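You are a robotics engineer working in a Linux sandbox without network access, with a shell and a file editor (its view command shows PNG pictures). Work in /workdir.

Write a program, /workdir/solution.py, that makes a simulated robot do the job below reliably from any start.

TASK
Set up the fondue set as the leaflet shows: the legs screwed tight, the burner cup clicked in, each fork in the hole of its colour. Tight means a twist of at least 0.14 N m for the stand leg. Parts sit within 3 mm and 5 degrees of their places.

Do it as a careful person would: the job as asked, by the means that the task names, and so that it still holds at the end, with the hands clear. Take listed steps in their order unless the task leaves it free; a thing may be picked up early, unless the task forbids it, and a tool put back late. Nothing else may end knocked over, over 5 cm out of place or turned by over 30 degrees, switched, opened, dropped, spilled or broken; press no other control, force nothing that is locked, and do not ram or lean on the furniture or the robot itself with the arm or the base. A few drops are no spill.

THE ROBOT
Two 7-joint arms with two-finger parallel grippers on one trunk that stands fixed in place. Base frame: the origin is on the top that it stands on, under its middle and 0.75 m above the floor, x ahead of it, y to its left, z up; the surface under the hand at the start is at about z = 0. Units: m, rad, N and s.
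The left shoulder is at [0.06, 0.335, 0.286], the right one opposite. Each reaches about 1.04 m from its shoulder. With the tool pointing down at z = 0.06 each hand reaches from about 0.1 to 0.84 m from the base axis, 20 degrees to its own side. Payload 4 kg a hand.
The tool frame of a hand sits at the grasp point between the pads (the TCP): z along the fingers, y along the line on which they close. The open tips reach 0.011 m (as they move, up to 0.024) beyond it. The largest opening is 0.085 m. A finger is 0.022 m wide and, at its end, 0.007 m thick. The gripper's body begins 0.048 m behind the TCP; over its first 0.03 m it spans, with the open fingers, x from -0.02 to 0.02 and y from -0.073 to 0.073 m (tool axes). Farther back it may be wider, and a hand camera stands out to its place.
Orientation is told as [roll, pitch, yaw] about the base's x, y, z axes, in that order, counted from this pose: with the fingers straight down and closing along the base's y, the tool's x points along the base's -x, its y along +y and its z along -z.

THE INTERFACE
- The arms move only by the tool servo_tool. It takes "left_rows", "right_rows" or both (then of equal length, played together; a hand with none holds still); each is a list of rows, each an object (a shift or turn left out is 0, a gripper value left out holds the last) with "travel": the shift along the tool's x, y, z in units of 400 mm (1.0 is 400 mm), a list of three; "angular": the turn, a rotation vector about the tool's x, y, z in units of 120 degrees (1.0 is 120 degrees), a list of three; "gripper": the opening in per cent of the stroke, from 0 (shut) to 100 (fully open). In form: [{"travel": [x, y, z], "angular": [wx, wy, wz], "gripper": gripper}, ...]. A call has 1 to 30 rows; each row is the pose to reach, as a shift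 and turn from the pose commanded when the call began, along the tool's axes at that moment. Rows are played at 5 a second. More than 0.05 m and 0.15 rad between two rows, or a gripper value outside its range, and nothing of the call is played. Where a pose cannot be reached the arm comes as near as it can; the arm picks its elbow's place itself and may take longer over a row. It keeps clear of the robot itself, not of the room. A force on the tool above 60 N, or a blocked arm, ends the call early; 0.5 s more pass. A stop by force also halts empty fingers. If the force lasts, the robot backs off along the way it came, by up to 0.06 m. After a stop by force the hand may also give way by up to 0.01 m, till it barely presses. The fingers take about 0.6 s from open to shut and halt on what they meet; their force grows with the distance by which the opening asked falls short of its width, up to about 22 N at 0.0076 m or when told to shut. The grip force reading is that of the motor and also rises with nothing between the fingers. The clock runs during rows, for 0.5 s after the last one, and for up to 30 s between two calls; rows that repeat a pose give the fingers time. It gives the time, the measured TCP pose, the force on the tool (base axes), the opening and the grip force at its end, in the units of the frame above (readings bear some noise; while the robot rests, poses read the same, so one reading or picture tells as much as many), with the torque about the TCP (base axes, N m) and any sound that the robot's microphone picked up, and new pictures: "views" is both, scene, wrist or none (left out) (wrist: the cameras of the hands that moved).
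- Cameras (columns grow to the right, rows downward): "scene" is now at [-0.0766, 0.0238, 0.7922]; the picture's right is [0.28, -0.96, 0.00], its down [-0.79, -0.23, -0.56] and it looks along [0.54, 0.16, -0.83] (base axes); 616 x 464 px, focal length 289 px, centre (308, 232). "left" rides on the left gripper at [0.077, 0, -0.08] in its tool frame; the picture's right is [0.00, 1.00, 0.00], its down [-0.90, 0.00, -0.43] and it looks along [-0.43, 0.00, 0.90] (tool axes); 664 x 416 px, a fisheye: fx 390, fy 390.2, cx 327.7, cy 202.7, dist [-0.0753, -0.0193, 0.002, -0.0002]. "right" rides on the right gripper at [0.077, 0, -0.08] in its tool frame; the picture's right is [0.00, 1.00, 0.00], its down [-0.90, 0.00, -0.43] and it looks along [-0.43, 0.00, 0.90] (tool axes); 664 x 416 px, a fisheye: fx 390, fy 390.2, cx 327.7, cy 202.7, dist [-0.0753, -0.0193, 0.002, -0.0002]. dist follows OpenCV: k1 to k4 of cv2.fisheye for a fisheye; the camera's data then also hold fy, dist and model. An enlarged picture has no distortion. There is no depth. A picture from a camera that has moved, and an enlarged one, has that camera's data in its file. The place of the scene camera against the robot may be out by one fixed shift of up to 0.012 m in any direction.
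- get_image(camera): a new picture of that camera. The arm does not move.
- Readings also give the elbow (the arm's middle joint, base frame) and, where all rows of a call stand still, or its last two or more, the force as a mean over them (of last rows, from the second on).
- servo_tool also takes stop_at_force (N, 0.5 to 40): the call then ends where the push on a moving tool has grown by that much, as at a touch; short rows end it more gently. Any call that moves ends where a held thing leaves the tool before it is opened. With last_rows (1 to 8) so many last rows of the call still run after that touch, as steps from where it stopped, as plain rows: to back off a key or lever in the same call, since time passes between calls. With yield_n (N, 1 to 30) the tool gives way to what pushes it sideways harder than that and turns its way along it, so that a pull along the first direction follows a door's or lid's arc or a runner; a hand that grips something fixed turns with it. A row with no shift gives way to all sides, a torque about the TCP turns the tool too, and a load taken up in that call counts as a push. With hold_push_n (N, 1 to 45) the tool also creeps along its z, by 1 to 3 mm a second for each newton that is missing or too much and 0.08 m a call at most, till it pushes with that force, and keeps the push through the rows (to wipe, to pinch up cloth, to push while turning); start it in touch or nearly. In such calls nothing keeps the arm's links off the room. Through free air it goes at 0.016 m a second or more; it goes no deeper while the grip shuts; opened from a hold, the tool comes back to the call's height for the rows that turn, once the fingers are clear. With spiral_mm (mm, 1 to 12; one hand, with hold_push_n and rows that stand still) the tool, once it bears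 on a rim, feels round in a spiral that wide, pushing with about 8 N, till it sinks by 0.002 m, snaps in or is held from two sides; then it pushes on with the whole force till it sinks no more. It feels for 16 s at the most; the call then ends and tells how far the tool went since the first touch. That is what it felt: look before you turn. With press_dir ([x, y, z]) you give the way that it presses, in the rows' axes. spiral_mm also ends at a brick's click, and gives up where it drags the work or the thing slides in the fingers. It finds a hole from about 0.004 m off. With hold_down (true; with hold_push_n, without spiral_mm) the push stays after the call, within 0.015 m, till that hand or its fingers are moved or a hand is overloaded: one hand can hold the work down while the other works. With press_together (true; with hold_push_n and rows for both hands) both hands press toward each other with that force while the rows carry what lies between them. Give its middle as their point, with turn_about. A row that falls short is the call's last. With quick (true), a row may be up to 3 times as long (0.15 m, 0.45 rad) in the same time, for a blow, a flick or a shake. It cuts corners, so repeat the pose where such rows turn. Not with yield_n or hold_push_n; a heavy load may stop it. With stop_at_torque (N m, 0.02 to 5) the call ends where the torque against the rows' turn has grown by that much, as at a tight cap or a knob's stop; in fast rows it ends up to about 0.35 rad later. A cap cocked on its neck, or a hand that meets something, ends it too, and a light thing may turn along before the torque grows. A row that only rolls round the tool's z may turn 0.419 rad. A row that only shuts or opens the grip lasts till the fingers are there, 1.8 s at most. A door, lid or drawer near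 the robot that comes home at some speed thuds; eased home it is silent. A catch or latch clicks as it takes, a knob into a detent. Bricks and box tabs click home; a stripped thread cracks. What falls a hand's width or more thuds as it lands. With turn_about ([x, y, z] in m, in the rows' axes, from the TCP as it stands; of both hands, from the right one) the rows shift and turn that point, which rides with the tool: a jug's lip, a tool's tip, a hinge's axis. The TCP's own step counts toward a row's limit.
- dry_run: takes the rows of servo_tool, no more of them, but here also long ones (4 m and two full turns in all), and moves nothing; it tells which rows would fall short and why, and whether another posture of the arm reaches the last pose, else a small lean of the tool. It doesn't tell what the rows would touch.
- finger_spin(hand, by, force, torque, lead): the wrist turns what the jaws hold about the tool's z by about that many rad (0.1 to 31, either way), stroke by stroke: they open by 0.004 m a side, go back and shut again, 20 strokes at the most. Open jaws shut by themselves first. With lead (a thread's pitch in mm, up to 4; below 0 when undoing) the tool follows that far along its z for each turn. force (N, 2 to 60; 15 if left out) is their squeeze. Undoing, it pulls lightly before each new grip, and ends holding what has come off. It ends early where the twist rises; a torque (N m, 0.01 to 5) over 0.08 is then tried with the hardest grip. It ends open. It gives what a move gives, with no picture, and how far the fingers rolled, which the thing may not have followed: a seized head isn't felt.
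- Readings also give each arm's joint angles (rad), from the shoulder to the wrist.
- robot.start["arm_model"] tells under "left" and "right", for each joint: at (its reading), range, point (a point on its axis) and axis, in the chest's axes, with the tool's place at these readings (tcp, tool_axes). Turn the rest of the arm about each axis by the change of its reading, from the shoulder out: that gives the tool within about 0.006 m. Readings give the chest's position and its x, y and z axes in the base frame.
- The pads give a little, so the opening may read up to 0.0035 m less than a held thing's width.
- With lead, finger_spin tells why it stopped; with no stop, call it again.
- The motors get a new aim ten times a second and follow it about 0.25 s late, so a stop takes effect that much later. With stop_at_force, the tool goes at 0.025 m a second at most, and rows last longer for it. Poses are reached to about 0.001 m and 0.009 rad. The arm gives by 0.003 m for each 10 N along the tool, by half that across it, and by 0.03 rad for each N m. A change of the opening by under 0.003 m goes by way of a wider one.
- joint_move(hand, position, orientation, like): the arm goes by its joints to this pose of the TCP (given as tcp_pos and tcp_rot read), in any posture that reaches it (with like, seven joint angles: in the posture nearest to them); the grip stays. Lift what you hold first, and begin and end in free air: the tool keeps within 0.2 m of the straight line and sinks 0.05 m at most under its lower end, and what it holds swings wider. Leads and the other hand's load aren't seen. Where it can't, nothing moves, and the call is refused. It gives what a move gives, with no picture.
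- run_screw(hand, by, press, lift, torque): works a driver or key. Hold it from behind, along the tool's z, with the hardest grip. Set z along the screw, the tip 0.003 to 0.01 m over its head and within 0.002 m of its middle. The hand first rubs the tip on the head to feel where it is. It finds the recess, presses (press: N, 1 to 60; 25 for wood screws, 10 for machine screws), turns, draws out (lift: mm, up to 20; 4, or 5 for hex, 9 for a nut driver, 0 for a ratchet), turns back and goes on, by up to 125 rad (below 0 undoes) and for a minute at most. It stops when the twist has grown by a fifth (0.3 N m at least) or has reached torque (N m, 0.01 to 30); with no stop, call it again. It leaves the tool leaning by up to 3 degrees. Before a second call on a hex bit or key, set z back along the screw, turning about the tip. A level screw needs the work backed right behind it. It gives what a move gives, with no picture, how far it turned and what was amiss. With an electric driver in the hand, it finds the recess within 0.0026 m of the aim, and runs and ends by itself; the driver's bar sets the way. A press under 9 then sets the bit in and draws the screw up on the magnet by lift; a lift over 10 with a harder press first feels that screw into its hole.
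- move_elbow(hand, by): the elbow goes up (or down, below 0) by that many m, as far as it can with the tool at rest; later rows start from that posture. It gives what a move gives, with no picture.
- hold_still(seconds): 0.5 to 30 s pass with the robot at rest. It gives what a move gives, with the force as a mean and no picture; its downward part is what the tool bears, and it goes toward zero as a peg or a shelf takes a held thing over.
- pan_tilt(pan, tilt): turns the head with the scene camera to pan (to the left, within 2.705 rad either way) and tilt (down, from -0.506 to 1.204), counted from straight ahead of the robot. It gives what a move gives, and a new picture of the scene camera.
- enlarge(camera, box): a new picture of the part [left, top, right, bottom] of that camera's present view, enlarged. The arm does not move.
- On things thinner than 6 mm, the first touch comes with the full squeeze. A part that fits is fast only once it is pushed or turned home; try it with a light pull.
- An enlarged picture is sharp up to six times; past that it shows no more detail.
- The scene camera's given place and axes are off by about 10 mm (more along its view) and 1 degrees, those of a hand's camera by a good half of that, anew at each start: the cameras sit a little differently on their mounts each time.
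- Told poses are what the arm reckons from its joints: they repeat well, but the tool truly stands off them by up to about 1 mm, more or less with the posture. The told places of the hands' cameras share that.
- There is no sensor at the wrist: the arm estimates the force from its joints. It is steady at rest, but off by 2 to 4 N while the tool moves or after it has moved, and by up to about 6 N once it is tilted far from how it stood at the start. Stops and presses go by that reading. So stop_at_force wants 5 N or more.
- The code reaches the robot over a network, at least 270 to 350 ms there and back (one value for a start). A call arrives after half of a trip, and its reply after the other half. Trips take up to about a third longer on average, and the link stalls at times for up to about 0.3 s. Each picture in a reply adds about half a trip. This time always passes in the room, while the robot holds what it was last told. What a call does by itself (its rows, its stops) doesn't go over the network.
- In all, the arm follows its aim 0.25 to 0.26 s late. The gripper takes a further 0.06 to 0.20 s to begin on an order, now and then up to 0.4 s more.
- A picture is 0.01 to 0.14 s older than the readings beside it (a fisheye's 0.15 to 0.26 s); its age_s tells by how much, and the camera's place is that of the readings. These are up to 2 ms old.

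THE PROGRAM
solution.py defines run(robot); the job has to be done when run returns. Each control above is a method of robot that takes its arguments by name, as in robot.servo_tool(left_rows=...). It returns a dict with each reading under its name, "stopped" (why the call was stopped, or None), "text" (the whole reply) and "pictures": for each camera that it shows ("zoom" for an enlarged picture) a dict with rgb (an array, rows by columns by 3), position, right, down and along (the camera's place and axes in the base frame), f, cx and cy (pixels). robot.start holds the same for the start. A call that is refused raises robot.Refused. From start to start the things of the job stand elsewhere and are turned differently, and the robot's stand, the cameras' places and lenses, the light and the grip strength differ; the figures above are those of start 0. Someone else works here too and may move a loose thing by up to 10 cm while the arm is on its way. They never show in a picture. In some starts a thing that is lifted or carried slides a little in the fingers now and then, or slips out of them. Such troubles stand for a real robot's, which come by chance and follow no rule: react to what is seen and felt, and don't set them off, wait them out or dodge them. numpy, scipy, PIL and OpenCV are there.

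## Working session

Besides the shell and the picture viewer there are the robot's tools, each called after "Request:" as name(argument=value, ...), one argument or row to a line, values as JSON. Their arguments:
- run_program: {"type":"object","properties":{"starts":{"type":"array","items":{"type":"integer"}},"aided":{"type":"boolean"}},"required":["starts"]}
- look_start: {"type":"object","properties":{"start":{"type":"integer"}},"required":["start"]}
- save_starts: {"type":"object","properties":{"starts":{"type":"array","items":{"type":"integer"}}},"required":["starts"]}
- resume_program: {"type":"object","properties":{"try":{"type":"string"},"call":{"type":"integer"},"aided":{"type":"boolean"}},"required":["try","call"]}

Start 0 reads:
clock: 0.0
left_tcp_pos: [0.4312, 0.1604, 0.2869]
left_tcp_rot: [0.0, 0.0, 0.0]
left_wrist_force: [0.0, 0.0, 0.0]
left_ft_torque: [0.0, 0.0, 0.0]
left_opening: 0.0853
left_grasp_force: 0.1
left_joint angles: [-0.04, 0.325, -0.632, 1.602, 0.199, 1.279, 2.517]
left_elbow: [0.1901, 0.342, 0.686]
right_tcp_pos: [0.5282, -0.2468, 0.262]
right_tcp_rot: [0.0, 0.0, 0.0]
right_wrist_force: [0.0, 0.0, 0.0]
right_ft_torque: [0.0, 0.0, 0.0]
right_opening: 0.0853
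right_grasp_force: 0.0
right_joint angles: [-0.37, 0.6, -0.934, 1.428, 0.483, 1.354, 2.557]
right_elbow: [0.2749, -0.4219, 0.6361]
chest position: [0.0002, -0.0, 0.2861]
chest axes: [[1.0, 0.0, 0.0], [0.0, 1.0, 0.0], [0.0, 0.0, 1.0]]
head pan, tilt: [0.279, 0.972]
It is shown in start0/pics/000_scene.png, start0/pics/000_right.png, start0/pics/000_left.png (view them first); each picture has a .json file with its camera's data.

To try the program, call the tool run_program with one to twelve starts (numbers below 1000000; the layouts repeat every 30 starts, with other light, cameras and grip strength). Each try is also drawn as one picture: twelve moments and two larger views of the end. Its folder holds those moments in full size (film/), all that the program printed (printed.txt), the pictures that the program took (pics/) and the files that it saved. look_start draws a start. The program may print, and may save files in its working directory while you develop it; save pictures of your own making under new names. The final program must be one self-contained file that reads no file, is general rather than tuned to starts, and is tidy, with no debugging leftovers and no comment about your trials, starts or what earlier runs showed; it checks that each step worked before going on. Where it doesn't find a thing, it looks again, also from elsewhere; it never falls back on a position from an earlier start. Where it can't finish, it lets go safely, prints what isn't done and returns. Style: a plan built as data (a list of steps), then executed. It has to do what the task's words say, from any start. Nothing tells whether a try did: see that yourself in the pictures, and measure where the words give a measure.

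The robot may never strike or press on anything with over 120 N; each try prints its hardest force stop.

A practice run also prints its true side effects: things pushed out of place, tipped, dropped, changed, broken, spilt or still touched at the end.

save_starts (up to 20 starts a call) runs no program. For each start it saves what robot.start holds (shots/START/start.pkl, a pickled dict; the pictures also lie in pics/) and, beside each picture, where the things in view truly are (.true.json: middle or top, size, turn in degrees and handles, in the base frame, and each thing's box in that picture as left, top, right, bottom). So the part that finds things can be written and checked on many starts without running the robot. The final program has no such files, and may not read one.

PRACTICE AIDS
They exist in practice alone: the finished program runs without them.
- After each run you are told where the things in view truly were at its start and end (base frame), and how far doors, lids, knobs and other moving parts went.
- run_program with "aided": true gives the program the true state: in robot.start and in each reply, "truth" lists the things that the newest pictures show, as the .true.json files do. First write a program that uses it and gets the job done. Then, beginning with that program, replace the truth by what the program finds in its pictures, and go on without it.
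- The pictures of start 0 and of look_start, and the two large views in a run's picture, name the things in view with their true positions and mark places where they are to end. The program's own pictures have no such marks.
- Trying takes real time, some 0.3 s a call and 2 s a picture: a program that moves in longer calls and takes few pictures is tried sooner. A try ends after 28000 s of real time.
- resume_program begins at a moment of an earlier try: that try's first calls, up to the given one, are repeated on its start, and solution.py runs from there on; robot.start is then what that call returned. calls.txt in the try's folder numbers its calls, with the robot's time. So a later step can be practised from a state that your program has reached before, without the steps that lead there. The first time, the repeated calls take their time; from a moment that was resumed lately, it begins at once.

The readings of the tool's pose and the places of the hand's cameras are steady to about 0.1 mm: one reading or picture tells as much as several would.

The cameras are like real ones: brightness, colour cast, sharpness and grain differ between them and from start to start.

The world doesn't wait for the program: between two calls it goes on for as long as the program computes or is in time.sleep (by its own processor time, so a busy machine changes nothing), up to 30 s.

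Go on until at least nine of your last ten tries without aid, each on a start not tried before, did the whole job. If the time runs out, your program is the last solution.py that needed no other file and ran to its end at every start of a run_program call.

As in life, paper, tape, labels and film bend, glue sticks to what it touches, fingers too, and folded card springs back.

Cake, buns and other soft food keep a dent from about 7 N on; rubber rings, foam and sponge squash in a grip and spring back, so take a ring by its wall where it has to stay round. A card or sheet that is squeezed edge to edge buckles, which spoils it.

```bash
cd /workdir; ls -laR . | head -50; cat start0/pics/*.json; nproc; free -g; python3 -c "import cv2, numpy, scipy; print(cv2.__version__, numpy.__version__, scipy.__version__)"; python3 --version
```

```text
.:
total 16
drwxr-xr-x  4 agent agent 4096 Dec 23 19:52 .
drwxr-xr-x 22 root  root  4096 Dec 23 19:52 ..
drwxr-xr-x  2 agent agent 4096 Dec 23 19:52 pics
drwxr-xr-x  3 agent agent 4096 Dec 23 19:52 start0

./pics:
total 8
drwxr-xr-x 2 agent agent 4096 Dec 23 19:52 .
drwxr-xr-x 4 agent agent 4096 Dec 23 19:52 ..

./start0:
total 12
drwxr-xr-x 3 agent agent 4096 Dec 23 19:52 .
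drwxr-xr-x 4 agent agent 4096 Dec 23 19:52 ..
drwxr-xr-x 2 agent agent 4096 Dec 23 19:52 pics

./start0/pics:
total 1188
drwxr-xr-x 2 agent agent   4096 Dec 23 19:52 .
drwxr-xr-x 3 agent agent   4096 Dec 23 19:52 ..
-rw-r--r-- 1 agent agent    269 Jan  1  1970 000_left.json
-rw-r--r-- 1 agent agent 392312 Jan  1  1970 000_left.png
-rw-r--r-- 1 agent agent    275 Jan  1  1970 000_right.json
-rw-r--r-- 1 agent agent 317718 Jan  1  1970 000_right.png
-rw-r--r-- 1 agent agent    198 Jan  1  1970 000_scene.json
-rw-r--r-- 1 agent agent 479849 Jan  1  1970 000_scene.png
{"position": [0.3535, 0.161, 0.3665], "right": [0.0003, 1.0, -0.0005], "down": [0.9028, -0.0001, 0.43], "along": [0.43, -0.0007, -0.9028], "f": 390.0, "cx": 327.7, "cy": 202.7, "fy": 390.2, "dist": [-0.0753, -0.0193, 0.002, -0.0002], "model": "fisheye", "age_s": 0.227}{"position": [0.4511, -0.2473, 0.3416], "right": [0.0009, 1.0, -0.0009], "down": [0.9027, -0.0004, 0.4303], "along": [0.4303, -0.0011, -0.9027], "f": 390.0, "cx": 327.7, "cy": 202.7, "fy": 390.2, "dist": [-0.0753, -0.0193, 0.002, -0.0002], "model": "fisheye", "age_s": 0.215}{"position": [-0.0766, 0.0238, 0.7922], "right": [0.2751, -0.9614, 0.0], "down": [-0.7939, -0.2272, -0.564], "along": [0.5423, 0.1552, -0.8258], "f": 289.2, "cx": 308.0, "cy": 232.0, "age_s": 0.023}2
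               total        used        free      shared  buff/cache   available
Mem:               3           0           3           0           0           3
Swap:              0           0           0
4.12.0 2.3.5 1.16.1
Python 3.13.15
```

View /workdir/start0/pics/000_scene.png

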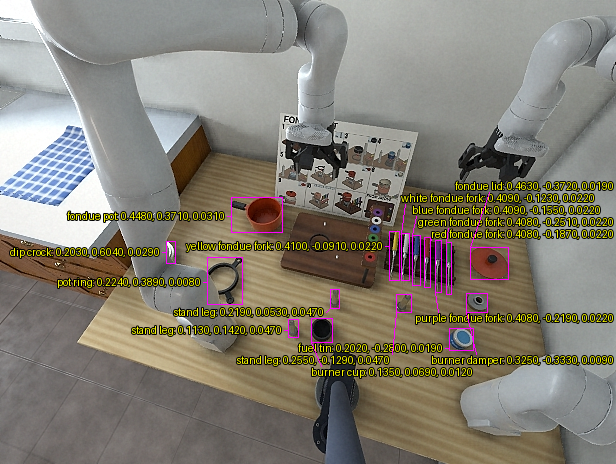

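View /workdir/start0/pics/000_right.png

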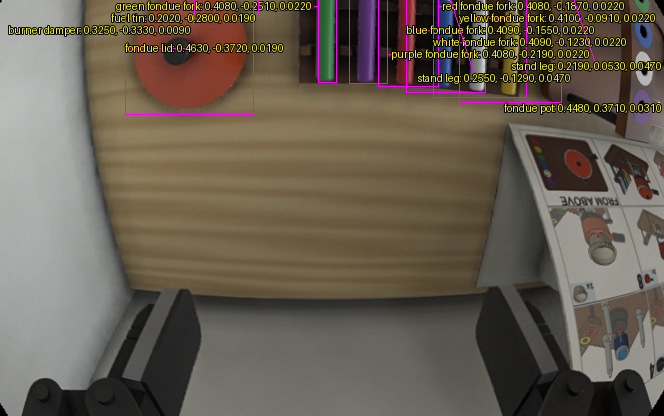

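View /workdir/start0/pics/000_left.png

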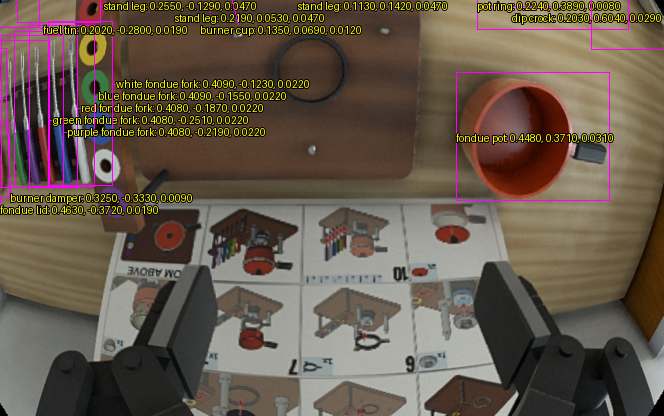

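Request:
save_starts(
  starts=[0,1,2,3,4,5,6,7,8,9,10,11,12,13,14,15,16,17,18,19],
)

```text
shots/0: start.pkl, pics/000_scene.true.json, pics/000_right.true.json, pics/000_left.true.json
shots/1: start.pkl, pics/000_scene.true.json, pics/000_right.true.json, pics/000_left.true.json
shots/2: start.pkl, pics/000_scene.true.json, pics/000_right.true.json, pics/000_left.true.json
shots/3: start.pkl, pics/000_scene.true.json, pics/000_right.true.json, pics/000_left.true.json
shots/4: start.pkl, pics/000_scene.true.json, pics/000_right.true.json, pics/000_left.true.json
shots/5: start.pkl, pics/000_scene.true.json, pics/000_right.true.json, pics/000_left.true.json
shots/6: start.pkl, pics/000_scene.true.json, pics/000_right.true.json, pics/000_left.true.json
shots/7: start.pkl, pics/000_scene.true.json, pics/000_right.true.json, pics/000_left.true.json
shots/8: start.pkl, pics/000_scene.true.json, pics/000_right.true.json, pics/000_left.true.json
shots/9: start.pkl, pics/000_scene.true.json, pics/000_right.true.json, pics/000_left.true.json
shots/10: start.pkl, pics/000_scene.true.json, pics/000_right.true.json, pics/000_left.true.json
shots/11: start.pkl, pics/000_scene.true.json, pics/000_right.true.json, pics/000_left.true.json
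shots/12: start.pkl, pics/000_scene.true.json, pics/000_right.true.json, pics/000_left.true.json
shots/13: start.pkl, pics/000_scene.true.json, pics/000_right.true.json, pics/000_left.true.json
shots/14: start.pkl, pics/000_scene.true.json, pics/000_right.true.json, pics/000_left.true.json
shots/15: start.pkl, pics/000_scene.true.json, pics/000_right.true.json, pics/000_left.true.json
shots/16: start.pkl, pics/000_scene.true.json, pics/000_right.true.json, pics/000_left.true.json
shots/17: start.pkl, pics/000_scene.true.json, pics/000_right.true.json, pics/000_left.true.json
shots/18: start.pkl, pics/000_scene.true.json, pics/000_right.true.json, pics/000_left.true.json
shots/19: start.pkl, pics/000_scene.true.json, pics/000_right.true.json, pics/000_left.true.json
```

Request:
look_start(
  start=1,
)

```text
clock: 0.0
left_tcp_pos: [0.4708, 0.2709, 0.3321]
left_tcp_rot: [0.0, 0.0, 0.002]
left_wrist_force: [0.0, 0.0, 0.0]
left_ft_torque: [0.0, 0.0, 0.0]
left_opening: 0.0851
left_grasp_force: 0.1
left_joint angles: [-0.497, 0.387, -0.939, 1.461, 0.312, 1.45, 2.698]
left_elbow: [0.1913, 0.411, 0.6771]
right_tcp_pos: [0.3654, -0.0908, 0.3378]
right_tcp_rot: [0.0, 0.002, 0.0]
right_wrist_force: [0.0, 0.0, 0.0]
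right_ft_torque: [0.0, 0.0, 0.0]
right_opening: 0.0851
right_grasp_force: 0.1
right_joint angles: [0.386, 0.206, -0.342, 1.541, 0.068, 1.407, 2.407]
right_elbow: [0.1401, -0.3039, 0.6981]
chest position: [0.0003, -0.0001, 0.286]
chest axes: [[1.0, 0.0004, 0.0], [-0.0004, 1.0, 0.0], [0.0, 0.0, 1.0]]
head pan, tilt: [0.244, 1.045]
pictures: runs/002_start1/pics/000_scene.png, runs/002_start1/pics/000_right.png, runs/002_start1/pics/000_left.png
```

```bash
cd /workdir; cat shots/0/pics/000_scene.true.json; echo; ls -R shots/0; python3 -c "
import pickle
d=pickle.load(open('shots/0/start.pkl','rb'))
for k,v in d.items():
    if k=='pictures':
        for c,p in v.items(): print(c,{a:(b if a!='rgb' else b.shape) for a,b in p.items()})
    else: print(repr(k),repr(v))
"
```

```text
{"time_s": 0.0, "things": [{"name": "red fondue fork", "centre": [0.408, -0.187, 0.022], "size": [0.013, 0.013, 0.177], "yaw": -91.0, "tilt": 90, "foot_top_z": [0.016, 0.028], "box": [424, 237, 430, 287]}, {"name": "yellow fondue fork", "centre": [0.41, -0.091, 0.022], "size": [0.013, 0.013, 0.177], "yaw": -91.0, "tilt": 90, "foot_top_z": [0.016, 0.028], "box": [389, 231, 399, 280]}, {"name": "green fondue fork", "centre": [0.408, -0.251, 0.022], "size": [0.013, 0.013, 0.177], "yaw": -91.0, "tilt": 90, "foot_top_z": [0.016, 0.028], "box": [446, 242, 451, 294]}, {"name": "blue fondue fork", "centre": [0.409, -0.155, 0.022], "size": [0.013, 0.013, 0.177], "yaw": -91.0, "tilt": 90, "foot_top_z": [0.016, 0.028], "box": [412, 235, 420, 285]}, {"name": "white fondue fork", "centre": [0.409, -0.123, 0.022], "size": [0.013, 0.013, 0.177], "yaw": -91.0, "tilt": 90, "foot_top_z": [0.016, 0.028], "box": [401, 233, 409, 280]}, {"name": "purple fondue fork", "centre": [0.408, -0.219, 0.022], "size": [0.013, 0.013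, 0.177], "yaw": -91.0, "tilt": 90, "foot_top_z": [0.016, 0.028], "box": [435, 240, 441, 292]}, {"name": "fuel tin", "centre": [0.202, -0.28, 0.019], "size": [0.045, 0.045, 0.038], "yaw": -106.0, "tilt": 0, "foot_top_z": [0.0, 0.038], "box": [449, 328, 473, 350]}, {"name": "burner damper", "centre": [0.325, -0.333, 0.009], "size": [0.052, 0.052, 0.018], "yaw": 170.0, "tilt": 0, "foot_top_z": [0.0, 0.018], "box": [466, 293, 487, 312]}, {"name": "pot ring", "centre": [0.224, 0.389, 0.008], "size": [0.151, 0.134, 0.016], "yaw": -107.0, "tilt": 0, "foot_top_z": [0.0, 0.016], "box": [207, 257, 242, 304]}, {"name": "fondue pot", "centre": [0.448, 0.371, 0.031], "size": [0.18, 0.116, 0.061], "yaw": 86.0, "tilt": 0, "foot_top_z": [0.0, 0.061], "box": [231, 197, 282, 232]}, {"name": "dip crock", "centre": [0.203, 0.604, 0.029], "size": [0.118, 0.118, 0.058], "yaw": -19.0, "tilt": 0, "foot_top_z": [0.0, 0.058], "box": [166, 241, 175, 263]}, {"name": "fondue lid", "centre": [0.463, -0.372, 0.019], "size": [0.108, 0.108, 0.037], "yaw": -114.0, "tilt": 0, "foot_top_z": [0.0, 0.037], "box": [470, 247, 508, 279]}, {"name": "stand leg", "centre": [0.113, 0.142, 0.047], "size": [0.026, 0.026, 0.093], "yaw": 44.0, "tilt": 0, "foot_top_z": [0.0, 0.093], "box": [288, 319, 298, 337]}, {"name": "stand leg", "centre": [0.219, 0.053, 0.047], "size": [0.026, 0.026, 0.093], "yaw": -103.0, "tilt": 0, "foot_top_z": [0.0, 0.093], "box": [330, 289, 339, 308]}, {"name": "stand leg", "centre": [0.255, -0.129, 0.047], "size": [0.026, 0.026, 0.093], "yaw": -86.0, "tilt": 0, "foot_top_z": [0.0, 0.093], "box": [396, 294, 411, 312]}, {"name": "burner cup", "centre": [0.135, 0.069, 0.012], "size": [0.056, 0.056, 0.024], "yaw": 46.0, "tilt": 0, "foot_top_z": [0.0, 0.024], "box": [311, 318, 332, 342]}]}
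shots/0:
pics
start.pkl

shots/0/pics:
000_left.json
000_left.png
000_left.true.json
000_right.json
000_right.png
000_right.true.json
000_scene.json
000_scene.png
000_scene.true.json
'stopped' None
'text' 'clock: 0.0\nleft_tcp_pos: [0.4312, 0.1604, 0.2869]\nleft_tcp_rot: [0.0, 0.0, 0.0]\nleft_wrist_force: [0.0, 0.0, 0.0]\nleft_ft_torque: [0.0, 0.0, 0.0]\nleft_opening: 0.0853\nleft_grasp_force: 0.1\nleft_joint angles: [-0.04, 0.325, -0.632, 1.602, 0.199, 1.279, 2.517]\nleft_elbow: [0.1901, 0.342, 0.686]\nright_tcp_pos: [0.5282, -0.2468, 0.262]\nright_tcp_rot: [0.0, 0.0, 0.0]\nright_wrist_force: [0.0, 0.0, 0.0]\nright_ft_torque: [0.0, 0.0, 0.0]\nright_opening: 0.0853\nright_grasp_force: 0.0\nright_joint angles: [-0.37, 0.6, -0.934, 1.428, 0.483, 1.354, 2.557]\nright_elbow: [0.2749, -0.4219, 0.6361]\nchest position: [0.0002, -0.0, 0.2861]\nchest axes: [[1.0, 0.0, 0.0], [0.0, 1.0, 0.0], [0.0, 0.0, 1.0]]\nhead pan, tilt: [0.279, 0.972]'
'clock' 0.0
'left_tcp_pos' [0.4312, 0.1604, 0.2869]
'left_tcp_rot' [0.0, 0.0, 0.0]
'left_wrist_force' [0.0, 0.0, 0.0]
'left_ft_torque' [0.0, 0.0, 0.0]
'left_opening' 0.0853
'left_grasp_force' 0.1
'left_joint angles' [-0.04, 0.325, -0.632, 1.602, 0.199, 1.279, 2.517]
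'left_elbow' [0.1901, 0.342, 0.686]
'right_tcp_pos' [0.5282, -0.2468, 0.262]
'right_tcp_rot' [0.0, 0.0, 0.0]
'right_wrist_force' [0.0, 0.0, 0.0]
'right_ft_torque' [0.0, 0.0, 0.0]
'right_opening' 0.0853
'right_grasp_force' 0.0
'right_joint angles' [-0.37, 0.6, -0.934, 1.428, 0.483, 1.354, 2.557]
'right_elbow' [0.2749, -0.4219, 0.6361]
'chest position' [0.0002, -0.0, 0.2861]
'chest axes' [[1.0, 0.0, 0.0], [0.0, 1.0, 0.0], [0.0, 0.0, 1.0]]
'head pan, tilt' [0.279, 0.972]
scene {'position': array([-0.0766,  0.0238,  0.7922]), 'right': array([ 0.2751, -0.9614,  0.    ]), 'down': array([-0.7939, -0.2272, -0.564 ]), 'along': array([ 0.5423,  0.1552, -0.8258]), 'f': 289.2, 'cx': 308.0, 'cy': 232.0, 'age_s': 0.023, 'rgb': (464, 616, 3)}
right {'position': array([ 0.4511, -0.2473,  0.3416]), 'right': array([ 9.e-04,  1.e+00, -9.e-04]), 'down': array([ 9.027e-01, -4.000e-04,  4.303e-01]), 'along': array([ 0.4303, -0.0011, -0.9027]), 'f': 390.0, 'cx': 327.7, 'cy': 202.7, 'fy': 390.2, 'dist': array([-0.0753, -0.0193,  0.002 , -0.0002]), 'model': 'fisheye', 'age_s': 0.215, 'rgb': (416, 664, 3)}
left {'position': array([0.3535, 0.161 , 0.3665]), 'right': array([ 3.e-04,  1.e+00, -5.e-04]), 'down': array([ 9.028e-01, -1.000e-04,  4.300e-01]), 'along': array([ 4.300e-01, -7.000e-04, -9.028e-01]), 'f': 390.0, 'cx': 327.7, 'cy': 202.7, 'fy': 390.2, 'dist': array([-0.0753, -0.0193,  0.002 , -0.0002]), 'model': 'fisheye', 'age_s': 0.227, 'rgb': (416, 664, 3)}
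'arm_model' {'left': {'at': [-0.03979, 0.32481, -0.63146, 1.60291, 0.19827, 1.27933, 2.51676], 'range': [[-3.05433, 3.05433], [-2.19911, 2.19911], [-3.05433, 3.05433], [0.03491, 2.53073], [-3.05433, 3.05433], [-2.04204, 2.04204], [-3.05433, 3.05433]], 'point': [[0.06, 0.33, -0.1283], [0.0598, 0.3354, 0.0], [0.1266, 0.3444, 0.1994], [0.1904, 0.3418, 0.4], [0.349, 0.2199, 0.3412], [0.4312, 0.1605, 0.3107], [0.4311, 0.1604, 0.1432]], 'axis': [[0.0, 0.0, -1.0], [-0.0397, 0.9992, 0.0], [0.3189, 0.0127, 0.9477], [0.5269, 0.8288, -0.1884], [0.7772, -0.5595, -0.2879], [0.5843, 0.8115, 0.0003], [-0.0003, 0.0006, -1.0]], 'slides': [False, False, False, False, False, False, False], 'tcp': [0.431, 0.1605, 0.0012], 'tool_axes': [[-1.0, -0.0007, 0.0003], [-0.0007, 1.0, 0.0006], [-0.0003, 0.0006, -1.0]]}, 'right': {'at': [-0.36931, 0.5997, -0.93445, 1.4282, 0.48311, 1.3542, 2.55778], 'range': [[-3.05433, 3.05433], [-2.19911, 2.19911], [-3.05433, 3.05433], [0.03491, 2.53073], [-3.05433, 3.05433], [-2.04204, 2.04204], [-3.05433, 3.05433]], 'point': [[0.06, -0.33, -0.1283], [0.0581, -0.335, 0.0], [0.1665, -0.3838, 0.1737], [0.2746, -0.4216, 0.3503], [0.4419, -0.3044, 0.3084], [0.5281, -0.2472, 0.2857], [0.5281, -0.247, 0.1182]], 'axis': [[0.0, 0.0, 1.0], [0.3611, 0.9325, 0.0], [-0.5263, 0.2038, -0.8255], [-0.4047, 0.7939, 0.4539], [-0.815, -0.5382, 0.2147], [-0.551, 0.8345, 0.0002], [-0.0001, -0.0002, 1.0]], 'slides': [False, False, False, False, False, False, False], 'tcp': [0.5281, -0.247, -0.0238], 'tool_axes': [[-1.0, 0.0003, -0.0001], [0.0003, 1.0, 0.0002], [0.0001, 0.0002, -1.0]]}}
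```

View /workdir/runs/002_start1/pics/000_scene.png

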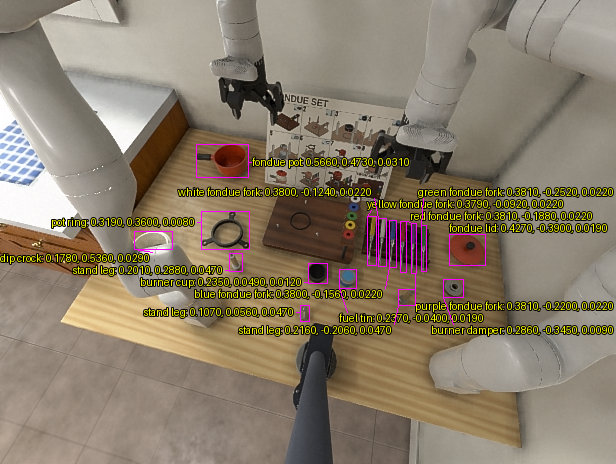

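Request:
save_starts(
  starts=[20,21,22,23,24,25,26,27,28,29],
)

```text
shots/20: start.pkl, pics/000_scene.true.json, pics/000_right.true.json, pics/000_left.true.json
shots/21: start.pkl, pics/000_scene.true.json, pics/000_right.true.json, pics/000_left.true.json
shots/22: start.pkl, pics/000_scene.true.json, pics/000_right.true.json, pics/000_left.true.json
shots/23: start.pkl, pics/000_scene.true.json, pics/000_right.true.json, pics/000_left.true.json
shots/24: start.pkl, pics/000_scene.true.json, pics/000_right.true.json, pics/000_left.true.json
shots/25: start.pkl, pics/000_scene.true.json, pics/000_right.true.json, pics/000_left.true.json
shots/26: start.pkl, pics/000_scene.true.json, pics/000_right.true.json, pics/000_left.true.json
shots/27: start.pkl, pics/000_scene.true.json, pics/000_right.true.json, pics/000_left.true.json
shots/28: start.pkl, pics/000_scene.true.json, pics/000_right.true.json, pics/000_left.true.json
shots/29: start.pkl, pics/000_scene.true.json, pics/000_right.true.json, pics/000_left.true.json
```

```bash
cd /workdir; cat > solution.py <<'EOF'
import numpy as np
from PIL import Image
def run(robot):
    s=robot.start
    r=robot.joint_move(hand='left',position=[0.35,0.5,0.35],orientation=[0,0,0])
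    r=robot.joint_move(hand='right',position=[0.35,-0.42,0.35],orientation=[0,0,0])
    print(r['text'])
    r=robot.pan_tilt(pan=0.1,tilt=0.85)
    print(r['text'])
    print(r.keys())
    for box in ([230,130,400,260],[230,130,330,205],[300,130,400,205],[230,190,330,265],[300,190,400,265],[230,240,390,360]):
        r=robot.enlarge(camera='scene',box=box)
        print({k:(v if k!='rgb' else v.shape) for k,v in r['pictures']['zoom'].items()})
    print(r['text'])
EOF
python3 - <<'EOF'
import json,glob
import numpy as np
for s in range(30):
    T={}
    for c in ('scene','left','right'):
        for t in json.load(open(f'/workdir/shots/{s}/pics/000_{c}.true.json'))['things']:
            T[(t['name'],tuple(t['centre']))]=t
    print('---',s)
    print('; '.join(f"{n.replace('fondue ','')} {c[0]:.3f},{c[1]:.3f} y{t['yaw']:.0f}"+(f" t{t['tilt']}" if t['tilt'] and 'fork' not in n else '') for (n,c),t in sorted(T.items()) if not('fork' in n and 'red' not in n)))
    if s<5: print({n:t['size'] for (n,c),t in sorted(T.items())})
EOF
```

```text
--- 0
burner cup 0.135,0.069 y46; burner damper 0.325,-0.333 y170; dip crock 0.203,0.604 y-19; lid 0.463,-0.372 y-114; pot 0.448,0.371 y86; fuel tin 0.202,-0.280 y-106; pot ring 0.224,0.389 y-107; red fork 0.408,-0.187 y-91; stand leg 0.113,0.142 y44; stand leg 0.219,0.053 y-103; stand leg 0.255,-0.129 y-86
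{'blue fondue fork': [0.013, 0.013, 0.177], 'burner cup': [0.056, 0.056, 0.024], 'burner damper': [0.052, 0.052, 0.018], 'dip crock': [0.118, 0.118, 0.058], 'fondue lid': [0.108, 0.108, 0.037], 'fondue pot': [0.18, 0.116, 0.061], 'fuel tin': [0.045, 0.045, 0.038], 'green fondue fork': [0.013, 0.013, 0.177], 'pot ring': [0.151, 0.134, 0.016], 'purple fondue fork': [0.013, 0.013, 0.177], 'red fondue fork': [0.013, 0.013, 0.177], 'stand leg': [0.026, 0.026, 0.093], 'white fondue fork': [0.013, 0.013, 0.177], 'yellow fondue fork': [0.013, 0.013, 0.177]}
--- 1
burner cup 0.235,0.049 y-11; burner damper 0.286,-0.345 y148; dip crock 0.178,0.536 y-73; lid 0.427,-0.390 y99; pot 0.566,0.473 y100; fuel tin 0.237,-0.040 y94; pot ring 0.319,0.360 y-80; red fork 0.381,-0.188 y-89; stand leg 0.107,0.056 y38; stand leg 0.201,0.288 y63; stand leg 0.216,-0.206 y9
{'blue fondue fork': [0.013, 0.013, 0.177], 'burner cup': [0.056, 0.056, 0.024], 'burner damper': [0.052, 0.052, 0.018], 'dip crock': [0.118, 0.118, 0.058], 'fondue lid': [0.108, 0.108, 0.037], 'fondue pot': [0.18, 0.116, 0.061], 'fuel tin': [0.045, 0.045, 0.038], 'green fondue fork': [0.013, 0.013, 0.177], 'pot ring': [0.151, 0.134, 0.016], 'purple fondue fork': [0.013, 0.013, 0.177], 'red fondue fork': [0.013, 0.013, 0.177], 'stand leg': [0.026, 0.026, 0.093], 'white fondue fork': [0.013, 0.013, 0.177], 'yellow fondue fork': [0.013, 0.013, 0.177]}
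--- 2
burner cup 0.208,-0.415 y34; burner damper 0.191,-0.537 y-96; dip crock 0.251,0.388 y-79; lid 0.425,-0.579 y22; pot 0.427,0.192 y80; fuel tin 0.174,-0.214 y-132; pot ring 0.191,0.178 y-171; red fork 0.410,-0.386 y-89; stand leg 0.160,-0.051 y67; stand leg 0.182,-0.109 y-84; stand leg 0.251,-0.341 y-34
{'blue fondue fork': [0.013, 0.013, 0.177], 'burner cup': [0.056, 0.056, 0.024], 'burner damper': [0.052, 0.052, 0.018], 'dip crock': [0.118, 0.118, 0.058], 'fondue lid': [0.108, 0.108, 0.037], 'fondue pot': [0.18, 0.116, 0.061], 'fuel tin': [0.045, 0.045, 0.038], 'green fondue fork': [0.013, 0.013, 0.177], 'pot ring': [0.151, 0.134, 0.016], 'purple fondue fork': [0.013, 0.013, 0.177], 'red fondue fork': [0.013, 0.013, 0.177], 'stand leg': [0.026, 0.026, 0.093], 'white fondue fork': [0.013, 0.013, 0.177], 'yellow fondue fork': [0.013, 0.013, 0.177]}
--- 3
burner cup 0.283,-0.427 y39; burner damper 0.430,-0.709 y-1; dip crock 0.208,0.238 y23; lid 0.120,-0.528 y34; pot 0.456,0.081 y82; fuel tin 0.190,-0.364 y-53; pot ring 0.287,0.062 y-85; red fork 0.448,-0.504 y-89; stand leg 0.137,0.001 y54; stand leg 0.172,-0.127 y77; stand leg 0.204,-0.231 y-90
{'blue fondue fork': [0.013, 0.013, 0.177], 'burner cup': [0.056, 0.056, 0.024], 'burner damper': [0.052, 0.052, 0.018], 'dip crock': [0.118, 0.118, 0.058], 'fondue lid': [0.108, 0.108, 0.037], 'fondue pot': [0.18, 0.116, 0.061], 'fuel tin': [0.045, 0.045, 0.038], 'green fondue fork': [0.013, 0.013, 0.177], 'pot ring': [0.151, 0.134, 0.016], 'purple fondue fork': [0.013, 0.013, 0.177], 'red fondue fork': [0.013, 0.013, 0.177], 'stand leg': [0.026, 0.026, 0.093], 'white fondue fork': [0.013, 0.013, 0.177], 'yellow fondue fork': [0.013, 0.013, 0.177]}
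--- 4
burner cup 0.236,-0.455 y-34; burner damper 0.255,-0.346 y74; dip crock 0.340,0.370 y-44; lid 0.432,-0.607 y-80; pot 0.561,0.298 y122; fuel tin 0.181,-0.569 y26; pot ring 0.142,0.164 y120; red fork 0.439,-0.429 y-89; stand leg 0.128,-0.112 y-90; stand leg 0.255,-0.054 y90; stand leg 0.343,0.091 y-130
{'blue fondue fork': [0.013, 0.013, 0.177], 'burner cup': [0.056, 0.056, 0.024], 'burner damper': [0.052, 0.052, 0.018], 'dip crock': [0.118, 0.118, 0.058], 'fondue lid': [0.108, 0.108, 0.037], 'fondue pot': [0.18, 0.116, 0.061], 'fuel tin': [0.045, 0.045, 0.038], 'green fondue fork': [0.013, 0.013, 0.177], 'pot ring': [0.151, 0.134, 0.016], 'purple fondue fork': [0.013, 0.013, 0.177], 'red fondue fork': [0.013, 0.013, 0.177], 'stand leg': [0.026, 0.026, 0.093], 'white fondue fork': [0.013, 0.013, 0.177], 'yellow fondue fork': [0.013, 0.013, 0.177]}
--- 5
burner cup 0.048,-0.228 y-32; burner damper 0.280,-0.271 y81; dip crock 0.303,0.403 y-1; lid 0.436,-0.559 y-100; pot 0.470,0.246 y88; fuel tin 0.198,-0.321 y105; pot ring 0.312,0.229 y0; red fork 0.411,-0.373 y-101; stand leg 0.073,-0.058 y29; stand leg 0.126,-0.099 y151; stand leg 0.135,0.038 y142
--- 6
burner cup 0.186,-0.213 y-158; burner damper 0.168,-0.455 y-146; dip crock 0.249,0.330 y150; lid 0.438,-0.615 y142; pot 0.424,0.169 y84; fuel tin 0.223,-0.296 y-96; pot ring 0.176,0.130 y-175; red fork 0.405,-0.404 y-88; stand leg 0.200,-0.118 y172; stand leg 0.228,-0.043 y-3; stand leg 0.254,-0.097 y-115
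--- 7
burner cup 0.157,-0.147 y18; burner damper 0.237,-0.245 y160; dip crock 0.220,0.432 y53; lid 0.276,-0.548 y99; pot 0.415,0.185 y92; fuel tin 0.216,-0.334 y-95; pot ring 0.107,0.143 y170; red fork 0.427,-0.391 y-90; stand leg 0.161,0.006 y65; stand leg 0.248,-0.069 y144; stand leg 0.285,0.084 y-176
--- 8
burner cup 0.168,-0.259 y-169; burner damper 0.153,-0.050 y-141; dip crock 0.144,0.476 y176; lid 0.334,-0.420 y-76; pot 0.478,0.425 y80; fuel tin 0.571,-0.327 y-68; pot ring 0.298,0.370 y-90; red fork 0.366,-0.228 y-78; stand leg 0.151,0.295 y138; stand leg 0.175,0.116 y-73; stand leg 0.245,0.036 y-5
--- 9
burner cup 0.088,-0.146 y-102; burner damper 0.302,-0.439 y11; dip crock 0.251,0.432 y96; lid 0.451,-0.471 y-10; pot 0.455,0.297 y96; fuel tin 0.191,-0.343 y125; pot ring 0.298,0.264 y-89; red fork 0.399,-0.290 y-85; stand leg 0.167,-0.006 y-6; stand leg 0.177,0.096 y33; stand leg 0.248,0.031 y-8
--- 10
burner cup 0.166,-0.394 y156; burner damper 0.619,-0.597 y80; dip crock 0.282,0.304 y-92; lid 0.290,-0.698 y-1; pot 0.437,0.112 y91; fuel tin 0.151,-0.552 y123; pot ring 0.152,0.093 y12; red fork 0.401,-0.491 y-90; stand leg 0.164,-0.319 y39; stand leg 0.225,-0.234 y117; stand leg 0.231,-0.299 y-16
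--- 11
burner cup 0.210,-0.073 y97; burner damper 0.130,-0.503 y-44; dip crock 0.478,0.415 y-7; lid 0.390,-0.572 y-176; pot 0.448,0.205 y84; fuel tin 0.252,-0.372 y-120; pot ring 0.293,0.221 y-88; red fork 0.433,-0.376 y-115; stand leg 0.075,0.189 y4; stand leg 0.236,0.028 y-71; stand leg 0.242,-0.220 y164
--- 12
burner cup 0.231,-0.211 y-177; burner damper 0.551,-0.532 y-173; dip crock 0.390,0.401 y-163; lid 0.263,-0.565 y-160; pot 0.472,0.172 y90; fuel tin 0.072,-0.219 y-116; pot ring 0.223,0.159 y61; red fork 0.402,-0.381 y-90; stand leg 0.214,0.305 y-42; stand leg 0.227,-0.121 y179; stand leg 0.273,-0.326 y-77
--- 13
burner cup 0.175,-0.306 y-175; burner damper 0.506,-0.329 y41; dip crock 0.192,0.445 y97; lid 0.211,-0.485 y166; pot 0.472,0.272 y92; fuel tin 0.122,-0.047 y150; pot ring 0.266,0.263 y-106; red fork 0.334,-0.285 y-97; stand leg 0.138,0.127 y177; stand leg 0.181,-0.192 y101; stand leg 0.251,0.060 y-52
--- 14
burner cup 0.286,-0.511 y157; burner damper 0.175,-0.338 y-60; dip crock 0.361,0.364 y-174; lid 0.541,-0.593 y165; pot 0.395,0.198 y-167; fuel tin 0.157,-0.128 y165; pot ring 0.169,0.115 y103; red fork 0.455,-0.418 y-91; stand leg 0.145,-0.249 y138; stand leg 0.241,-0.150 y145; stand leg 0.249,-0.060 y160
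--- 15
burner cup 0.264,-0.201 y-155; burner damper 0.179,-0.270 y13; dip crock 0.240,0.478 y-172; lid 0.380,-0.488 y142; pot 0.457,0.267 y84; fuel tin 0.120,-0.098 y-35; pot ring 0.298,0.253 y85; red fork 0.426,-0.291 y-90; stand leg 0.125,0.194 y-98; stand leg 0.195,0.111 y-33; stand leg 0.225,-0.063 y146
--- 16
burner cup 0.317,-0.414 y-81; burner damper 0.164,-0.027 y42; dip crock 0.165,0.517 y90; lid 0.191,-0.400 y-7; pot 0.410,0.324 y84; fuel tin 0.178,-0.200 y154; pot ring 0.257,0.354 y91; red fork 0.377,-0.241 y-90; stand leg 0.043,0.223 y-159; stand leg 0.145,0.071 y-157; stand leg 0.164,0.215 y95
--- 17
burner cup 0.128,-0.233 y-179; burner damper 0.424,-0.614 y138; dip crock 0.225,0.331 y-103; lid 0.094,-0.454 y8; pot 0.516,0.257 y148; fuel tin 0.238,-0.512 y-36; pot ring 0.276,0.151 y82; red fork 0.398,-0.427 y-77; stand leg 0.096,0.002 y-142; stand leg 0.223,-0.178 y-151; stand leg 0.254,0.010 y-91
--- 18
burner cup 0.226,-0.176 y-111; burner damper 0.517,-0.384 y135; dip crock 0.285,0.550 y95; lid 0.194,-0.429 y144; pot 0.484,0.466 y6; fuel tin 0.383,-0.443 y166; pot ring 0.267,0.351 y130; red fork 0.398,-0.233 y-91; stand leg 0.188,-0.024 y67; stand leg 0.204,0.057 y125; stand leg 0.246,-0.061 y136
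--- 19
burner cup 0.167,0.022 y7; burner damper 0.455,-0.410 y71; dip crock 0.204,0.499 y-179; lid 0.171,-0.467 y-180; pot 0.418,0.345 y83; fuel tin 0.190,-0.084 y-93; pot ring 0.019,0.166 y-151; red fork 0.400,-0.270 y-87; stand leg 0.208,0.361 y84; stand leg 0.219,0.304 y-38; stand leg 0.268,0.264 y-177
--- 20
burner cup 0.096,0.040 y-92; burner damper 0.033,-0.200 y69; dip crock 0.223,0.431 y-79; lid 0.140,-0.486 y-11; pot 0.489,0.365 y102; fuel tin 0.180,-0.360 y-123; pot ring 0.278,0.250 y-81; red fork 0.331,-0.388 y-97; stand leg 0.131,-0.101 y117; stand leg 0.138,0.193 y-120; stand leg 0.143,0.296 y34
--- 21
burner cup 0.179,-0.057 y-85; burner damper 0.492,-0.531 y171; dip crock 0.306,0.379 y-122; lid 0.161,-0.479 y-51; pot 0.534,0.260 y83; fuel tin 0.283,-0.347 y-76; pot ring 0.308,0.172 y105; red fork 0.426,-0.391 y-90; stand leg 0.061,0.150 y65; stand leg 0.078,0.024 y84; stand leg 0.232,-0.284 y-163
--- 22
burner cup 0.144,-0.148 y-126; burner damper 0.185,-0.257 y-33; dip crock 0.299,0.550 y80; lid 0.503,-0.368 y-31; pot 0.474,0.373 y90; fuel tin 0.234,-0.071 y-142; pot ring 0.297,0.358 y-60; red fork 0.419,-0.180 y-91; stand leg 0.070,0.090 y154; stand leg 0.217,0.198 y-49; stand leg 0.253,0.127 y177
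--- 23
burner cup 0.080,-0.123 y-132; burner damper 0.275,-0.264 y175; dip crock 0.132,0.455 y82; lid 0.217,-0.427 y81; pot 0.461,0.309 y93; fuel tin 0.181,-0.239 y-151; pot ring 0.298,0.284 y-95; red fork 0.418,-0.291 y-85; stand leg 0.173,-0.057 y37; stand leg 0.180,0.182 y-165; stand leg 0.242,0.098 y-19
--- 24
burner cup 0.086,-0.218 y-173; burner damper 0.191,-0.125 y66; dip crock 0.244,0.548 y-39; lid 0.331,-0.434 y-90; pot 0.542,0.503 y67; fuel tin 0.169,0.016 y51; pot ring 0.365,0.368 y-90; red fork 0.398,-0.232 y-126; stand leg 0.071,0.208 y-92; stand leg 0.173,0.311 y-101; stand leg 0.197,0.099 y-66
--- 25
burner cup 0.264,-0.282 y91; burner damper 0.259,-0.368 y144; dip crock 0.463,0.412 y71; lid 0.464,-0.541 y128; pot 0.472,0.204 y89; fuel tin 0.170,-0.070 y55; pot ring 0.319,0.240 y95; red fork 0.420,-0.337 y-88; stand leg 0.134,-0.228 y-37; stand leg 0.154,0.105 y73; stand leg 0.247,-0.085 y-40
--- 26
burner cup 0.101,-0.226 y47; burner damper 0.192,-0.241 y-168; dip crock 0.129,0.535 y-46; lid 0.335,-0.454 y57; pot 0.379,0.341 y98; fuel tin 0.094,-0.111 y180; pot ring 0.200,0.312 y176; red fork 0.383,-0.276 y-91; stand leg 0.120,0.155 y48; stand leg 0.182,-0.075 y-36; stand leg 0.247,-0.161 y-98
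--- 27
burner cup 0.157,-0.272 y-56; burner damper 0.101,-0.138 y-134; dip crock 0.305,0.460 y-91; lid 0.442,-0.472 y-161; pot 0.507,0.368 y107; fuel tin 0.265,-0.262 y-116; pot ring 0.316,0.243 y4; red fork 0.403,-0.286 y-89; stand leg 0.123,-0.031 y148; stand leg 0.161,0.244 y-158; stand leg 0.204,0.165 y-160
--- 28
burner cup 0.162,-0.030 y-6; burner damper 0.226,-0.199 y20; dip crock 0.292,0.491 y-7; lid 0.485,-0.495 y62; pot 0.455,0.315 y97; fuel tin 0.150,-0.287 y-4; pot ring 0.238,0.271 y163; red fork 0.396,-0.288 y-93; stand leg 0.078,-0.136 y3; stand leg 0.190,0.125 y-57; stand leg 0.249,-0.048 y-121
--- 29
burner cup 0.320,-0.376 y-72; burner damper 0.217,-0.124 y-26; dip crock 0.352,0.641 y160; lid 0.197,-0.309 y12; pot 0.405,0.433 y69; fuel tin 0.136,-0.134 y16; pot ring 0.140,0.521 y49; red fork 0.375,-0.168 y-95; stand leg 0.082,0.164 y-158; stand leg 0.132,0.246 y112; stand leg 0.198,0.008 y174
```

Request:
run_program(
  starts=[0],
)

```text
start 0: the program ran to its end; ended at 12 s after 9 calls; force stops 0; side effects: none; picture: runs/004_start0/film.png
truly, at the start (base frame, m): red fondue fork middle [0.408, -0.187, 0.022], turned -91.0 degrees; yellow fondue fork middle [0.41, -0.091, 0.022], turned -91.0 degrees; green fondue fork middle [0.408, -0.251, 0.022], turned -91.0 degrees; blue fondue fork middle [0.409, -0.155, 0.022], turned -91.0 degrees; white fondue fork middle [0.409, -0.123, 0.022], turned -91.0 degrees; purple fondue fork middle [0.408, -0.219, 0.022], turned -91.0 degrees; fuel tin middle [0.202, -0.28, 0.019], turned -106.0 degrees; burner damper middle [0.325, -0.333, 0.009], turned 170.0 degrees; pot ring middle [0.224, 0.389, 0.008], turned -107.0 degrees; fondue pot middle [0.448, 0.371, 0.031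], turned 86.0 degrees; dip crock middle [0.203, 0.604, 0.029], turned -19.0 degrees; fondue lid middle [0.463, -0.372, 0.019], turned -114.0 degrees; stand leg middle [0.113, 0.142, 0.047], turned 44.0 degrees; stand leg middle [0.219, 0.053, 0.047], turned -103.0 degrees; stand leg middle [0.255, -0.129, 0.047], turned -86.0 degrees; burner cup middle [0.135, 0.069, 0.012], turned 46.0 degrees
truly, at the end (base frame, m): red fondue fork middle [0.408, -0.187, 0.022], turned -91.0 degrees; yellow fondue fork middle [0.41, -0.091, 0.022], turned -91.0 degrees; green fondue fork middle [0.408, -0.251, 0.022], turned -91.0 degrees; blue fondue fork middle [0.409, -0.155, 0.022], turned -91.0 degrees; white fondue fork middle [0.409, -0.123, 0.022], turned -91.0 degrees; purple fondue fork middle [0.408, -0.219, 0.022], turned -91.0 degrees; fuel tin middle [0.202, -0.28, 0.019], turned -106.0 degrees; burner damper middle [0.325, -0.333, 0.009], turned 170.0 degrees; pot ring middle [0.224, 0.389, 0.008], turned -107.0 degrees; fondue pot middle [0.448, 0.371, 0.031], turned 86.0 degrees; dip crock middle [0.203, 0.604, 0.029], turned -19.0 degrees; fondue lid middle [0.463, -0.372, 0.019], turned -114.0 degrees; stand leg middle [0.113, 0.142, 0.047], turned 44.0 degrees; stand leg middle [0.219, 0.053, 0.047], turned -103.0 degrees; stand leg middle [0.255, -0.129, 0.047], turned -86.0 degrees; burner cup middle [0.135, 0.069, 0.012], turned 46.0 degrees
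t_torque: [-0.13, -0.3, -0.03]
right_opening: 0.0853
right_grasp_force: 0.0
right_joint angles: [-0.443, 0.6, -1.009, 1.449, 0.494, 1.377, 2.564]
right_elbow: [0.267, -0.4381, 0.6361]
the right upper arm leant on something, up to 14 N
chest position: [0.0002, -0.0, 0.2861]
chest axes: [[1.0, 0.0, -0.0001], [0.0, 1.0, -0.0002], [0.0001, 0.0002, 1.0]]
head pan, tilt: [0.099, 0.852]
stops so far: 1
dict_keys(['stopped', 'text', 'clock', 'left_tcp_pos', 'left_tcp_rot', 'left_wrist_force', 'left_ft_torque', 'left_opening', 'left_grasp_force', 'left_joint angles', 'left_elbow', 'right_tcp_pos', 'right_tcp_rot', 'right_wrist_force', 'right_ft_torque', 'right_opening', 'right_grasp_force', 'right_joint angles', 'right_elbow', 'the right upper arm leant on something, up to 14 N', 'chest position', 'chest axes', 'head pan, tilt', 'stops so far', 'pictures'])
{'position': array([-0.0644,  0.0097,  0.8032]), 'right': array([ 1.00e-01, -9.95e-01,  2.00e-04]), 'down': array([-0.7482, -0.0753, -0.6592]), 'along': array([ 0.6559,  0.0657, -0.752 ]), 'f': 1032.1, 'cx': 283.0, 'cy': 364.1, 'age_s': 0.046, 'rgb': (464, 616, 3)}
{'position': array([-0.0644,  0.0097,  0.8032]), 'right': array([ 1.00e-01, -9.95e-01,  2.00e-04]), 'down': array([-0.7482, -0.0753, -0.6592]), 'along': array([ 0.6559,  0.0657, -0.752 ]), 'f': 1781.2, 'cx': 480.5, 'cy': 629.3, 'age_s': 0.03, 'rgb': (464, 616, 3)}
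{'position': array([-0.0644,  0.0097,  0.8032]), 'right': array([ 1.00e-01, -9.95e-01,  2.00e-04]), 'down': array([-0.7482, -0.0753, -0.6592]), 'along': array([ 0.6559,  0.0657, -0.752 ]), 'f': 1781.2, 'cx': 49.3, 'cy': 629.3, 'age_s': 0.038, 'rgb': (464, 616, 3)}
{'position': array([-0.0644,  0.0097,  0.8032]), 'right': array([ 1.00e-01, -9.95e-01,  2.00e-04]), 'down': array([-0.7482, -0.0753, -0.6592]), 'along': array([ 0.6559,  0.0657, -0.752 ]), 'f': 1781.2, 'cx': 480.5, 'cy': 259.7, 'age_s': 0.045, 'rgb': (464, 616, 3)}
{'position': array([-0.0644,  0.0097,  0.8032]), 'right': array([ 1.00e-01, -9.95e-01,  2.00e-04]), 'down': array([-0.7482, -0.0753, -0.6592]), 'along': array([ 0.6559,  0.0657, -0.752 ]), 'f': 1781.2, 'cx': 49.3, 'cy': 259.7, 'age_s': 0.052, 'rgb': (464, 616, 3)}
{'position': array([-0.0644,  0.0097,  0.8032]), 'right': array([ 1.00e-01, -9.95e-01,  2.00e-04]), 'down': array([-0.7482, -0.0753, -0.6592]), 'along': array([ 0.6559,  0.0657, -0.752 ]), 'f': 1113.2, 'cx': 300.3, 'cy': -29.8, 'age_s': 0.026, 'rgb': (464, 616, 3)}
3.85 times; it has an f, cx and cy of its own
```

```bash
cd /workdir; ls -R runs/004_start0; cat runs/004_start0/printed.txt | head -40; cat runs/004_start0/calls.txt
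```

```text
runs/004_start0:
calls.txt
film
film.png
pics
printed.txt
solution.py

runs/004_start0/film:
00_0s.png
01_0s.png
02_5s.png
03_5s.png
04_5s.png
05_5s.png
06_8s.png
07_8s.png
08_8s.png
09_8s.png
10_12s.png
11_12s.png

runs/004_start0/pics:
000_left.json
000_left.png
000_right.json
000_right.png
000_scene.json
000_scene.png
004_scene.json
004_scene.png
005_zoom.json
005_zoom.png
006_zoom.json
006_zoom.png
007_zoom.json
007_zoom.png
008_zoom.json
008_zoom.png
009_zoom.json
009_zoom.png
010_zoom.json
010_zoom.png
clock: 6.8
left_tcp_pos: [0.3499, 0.5004, 0.35]
left_tcp_rot: [-0.003, -0.004, 0.0]
left_wrist_force: [0.0, -0.2, -1.1]
left_ft_torque: [-0.06, -0.03, 0.04]
left_opening: 0.0853
left_grasp_force: 0.2
left_joint angles: [1.625, -0.86, 1.068, 1.684, 0.766, 1.861, 2.66]
left_elbow: [0.0862, 0.6441, 0.564]
right_tcp_pos: [0.5168, -0.259, 0.2669]
right_tcp_rot: [0.011, 0.014, 0.005]
right_wrist_force: [-1.4, 1.5, -0.2]
right_ft_torque: [-0.08, -0.29, 0.05]
right_opening: 0.0853
right_grasp_force: 0.0
right_joint angles: [-0.443, 0.6, -1.009, 1.45, 0.494, 1.375, 2.564]
right_elbow: [0.267, -0.4381, 0.6361]
the right upper arm leant on something, up to 27 N
chest position: [0.0002, 0.0001, 0.2861]
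chest axes: [[1.0, 0.0, -0.0001], [0.0, 1.0, -0.0002], [0.0001, 0.0002, 1.0]]
head pan, tilt: [0.279, 0.972]
stops so far: 1
stopped (right hand): the arm was blocked (upper arm on something outside); the commanded pose is now the measured one
clock: 8.3
left_tcp_pos: [0.3499, 0.5004, 0.35]
left_tcp_rot: [-0.002, -0.004, 0.0]
left_wrist_force: [0.0, 0.0, -1.0]
left_ft_torque: [-0.12, -0.02, 0.06]
left_opening: 0.0853
left_grasp_force: 0.0
left_joint angles: [1.625, -0.86, 1.068, 1.684, 0.766, 1.861, 2.66]
left_elbow: [0.0862, 0.6441, 0.564]
right_tcp_pos: [0.5169, -0.2592, 0.267]
right_tcp_rot: [0.009, 0.014, 0.005]
right_wrist_force: [-1.3, 1.8, -0.7]
right_ft_torque: [-0.13, -0.3, -0.03]
right_opening: 0.0853
right_grasp_force: 0.0
right_joint angles: [-0.443, 0.6, -1.009, 1.449, 0.494, 1.377, 2.564]
right_elbow: [0.267, -0.4381, 0.6361]
1 5.2 s joint_move
2 6.8 s joint_move
3 8.3 s pan_tilt
4 8.9 s enlarge
5 9.4 s enlarge
6 10.0 s enlarge
7 10.5 s enlarge
8 11.1 s enlarge
9 11.6 s enlarge
```

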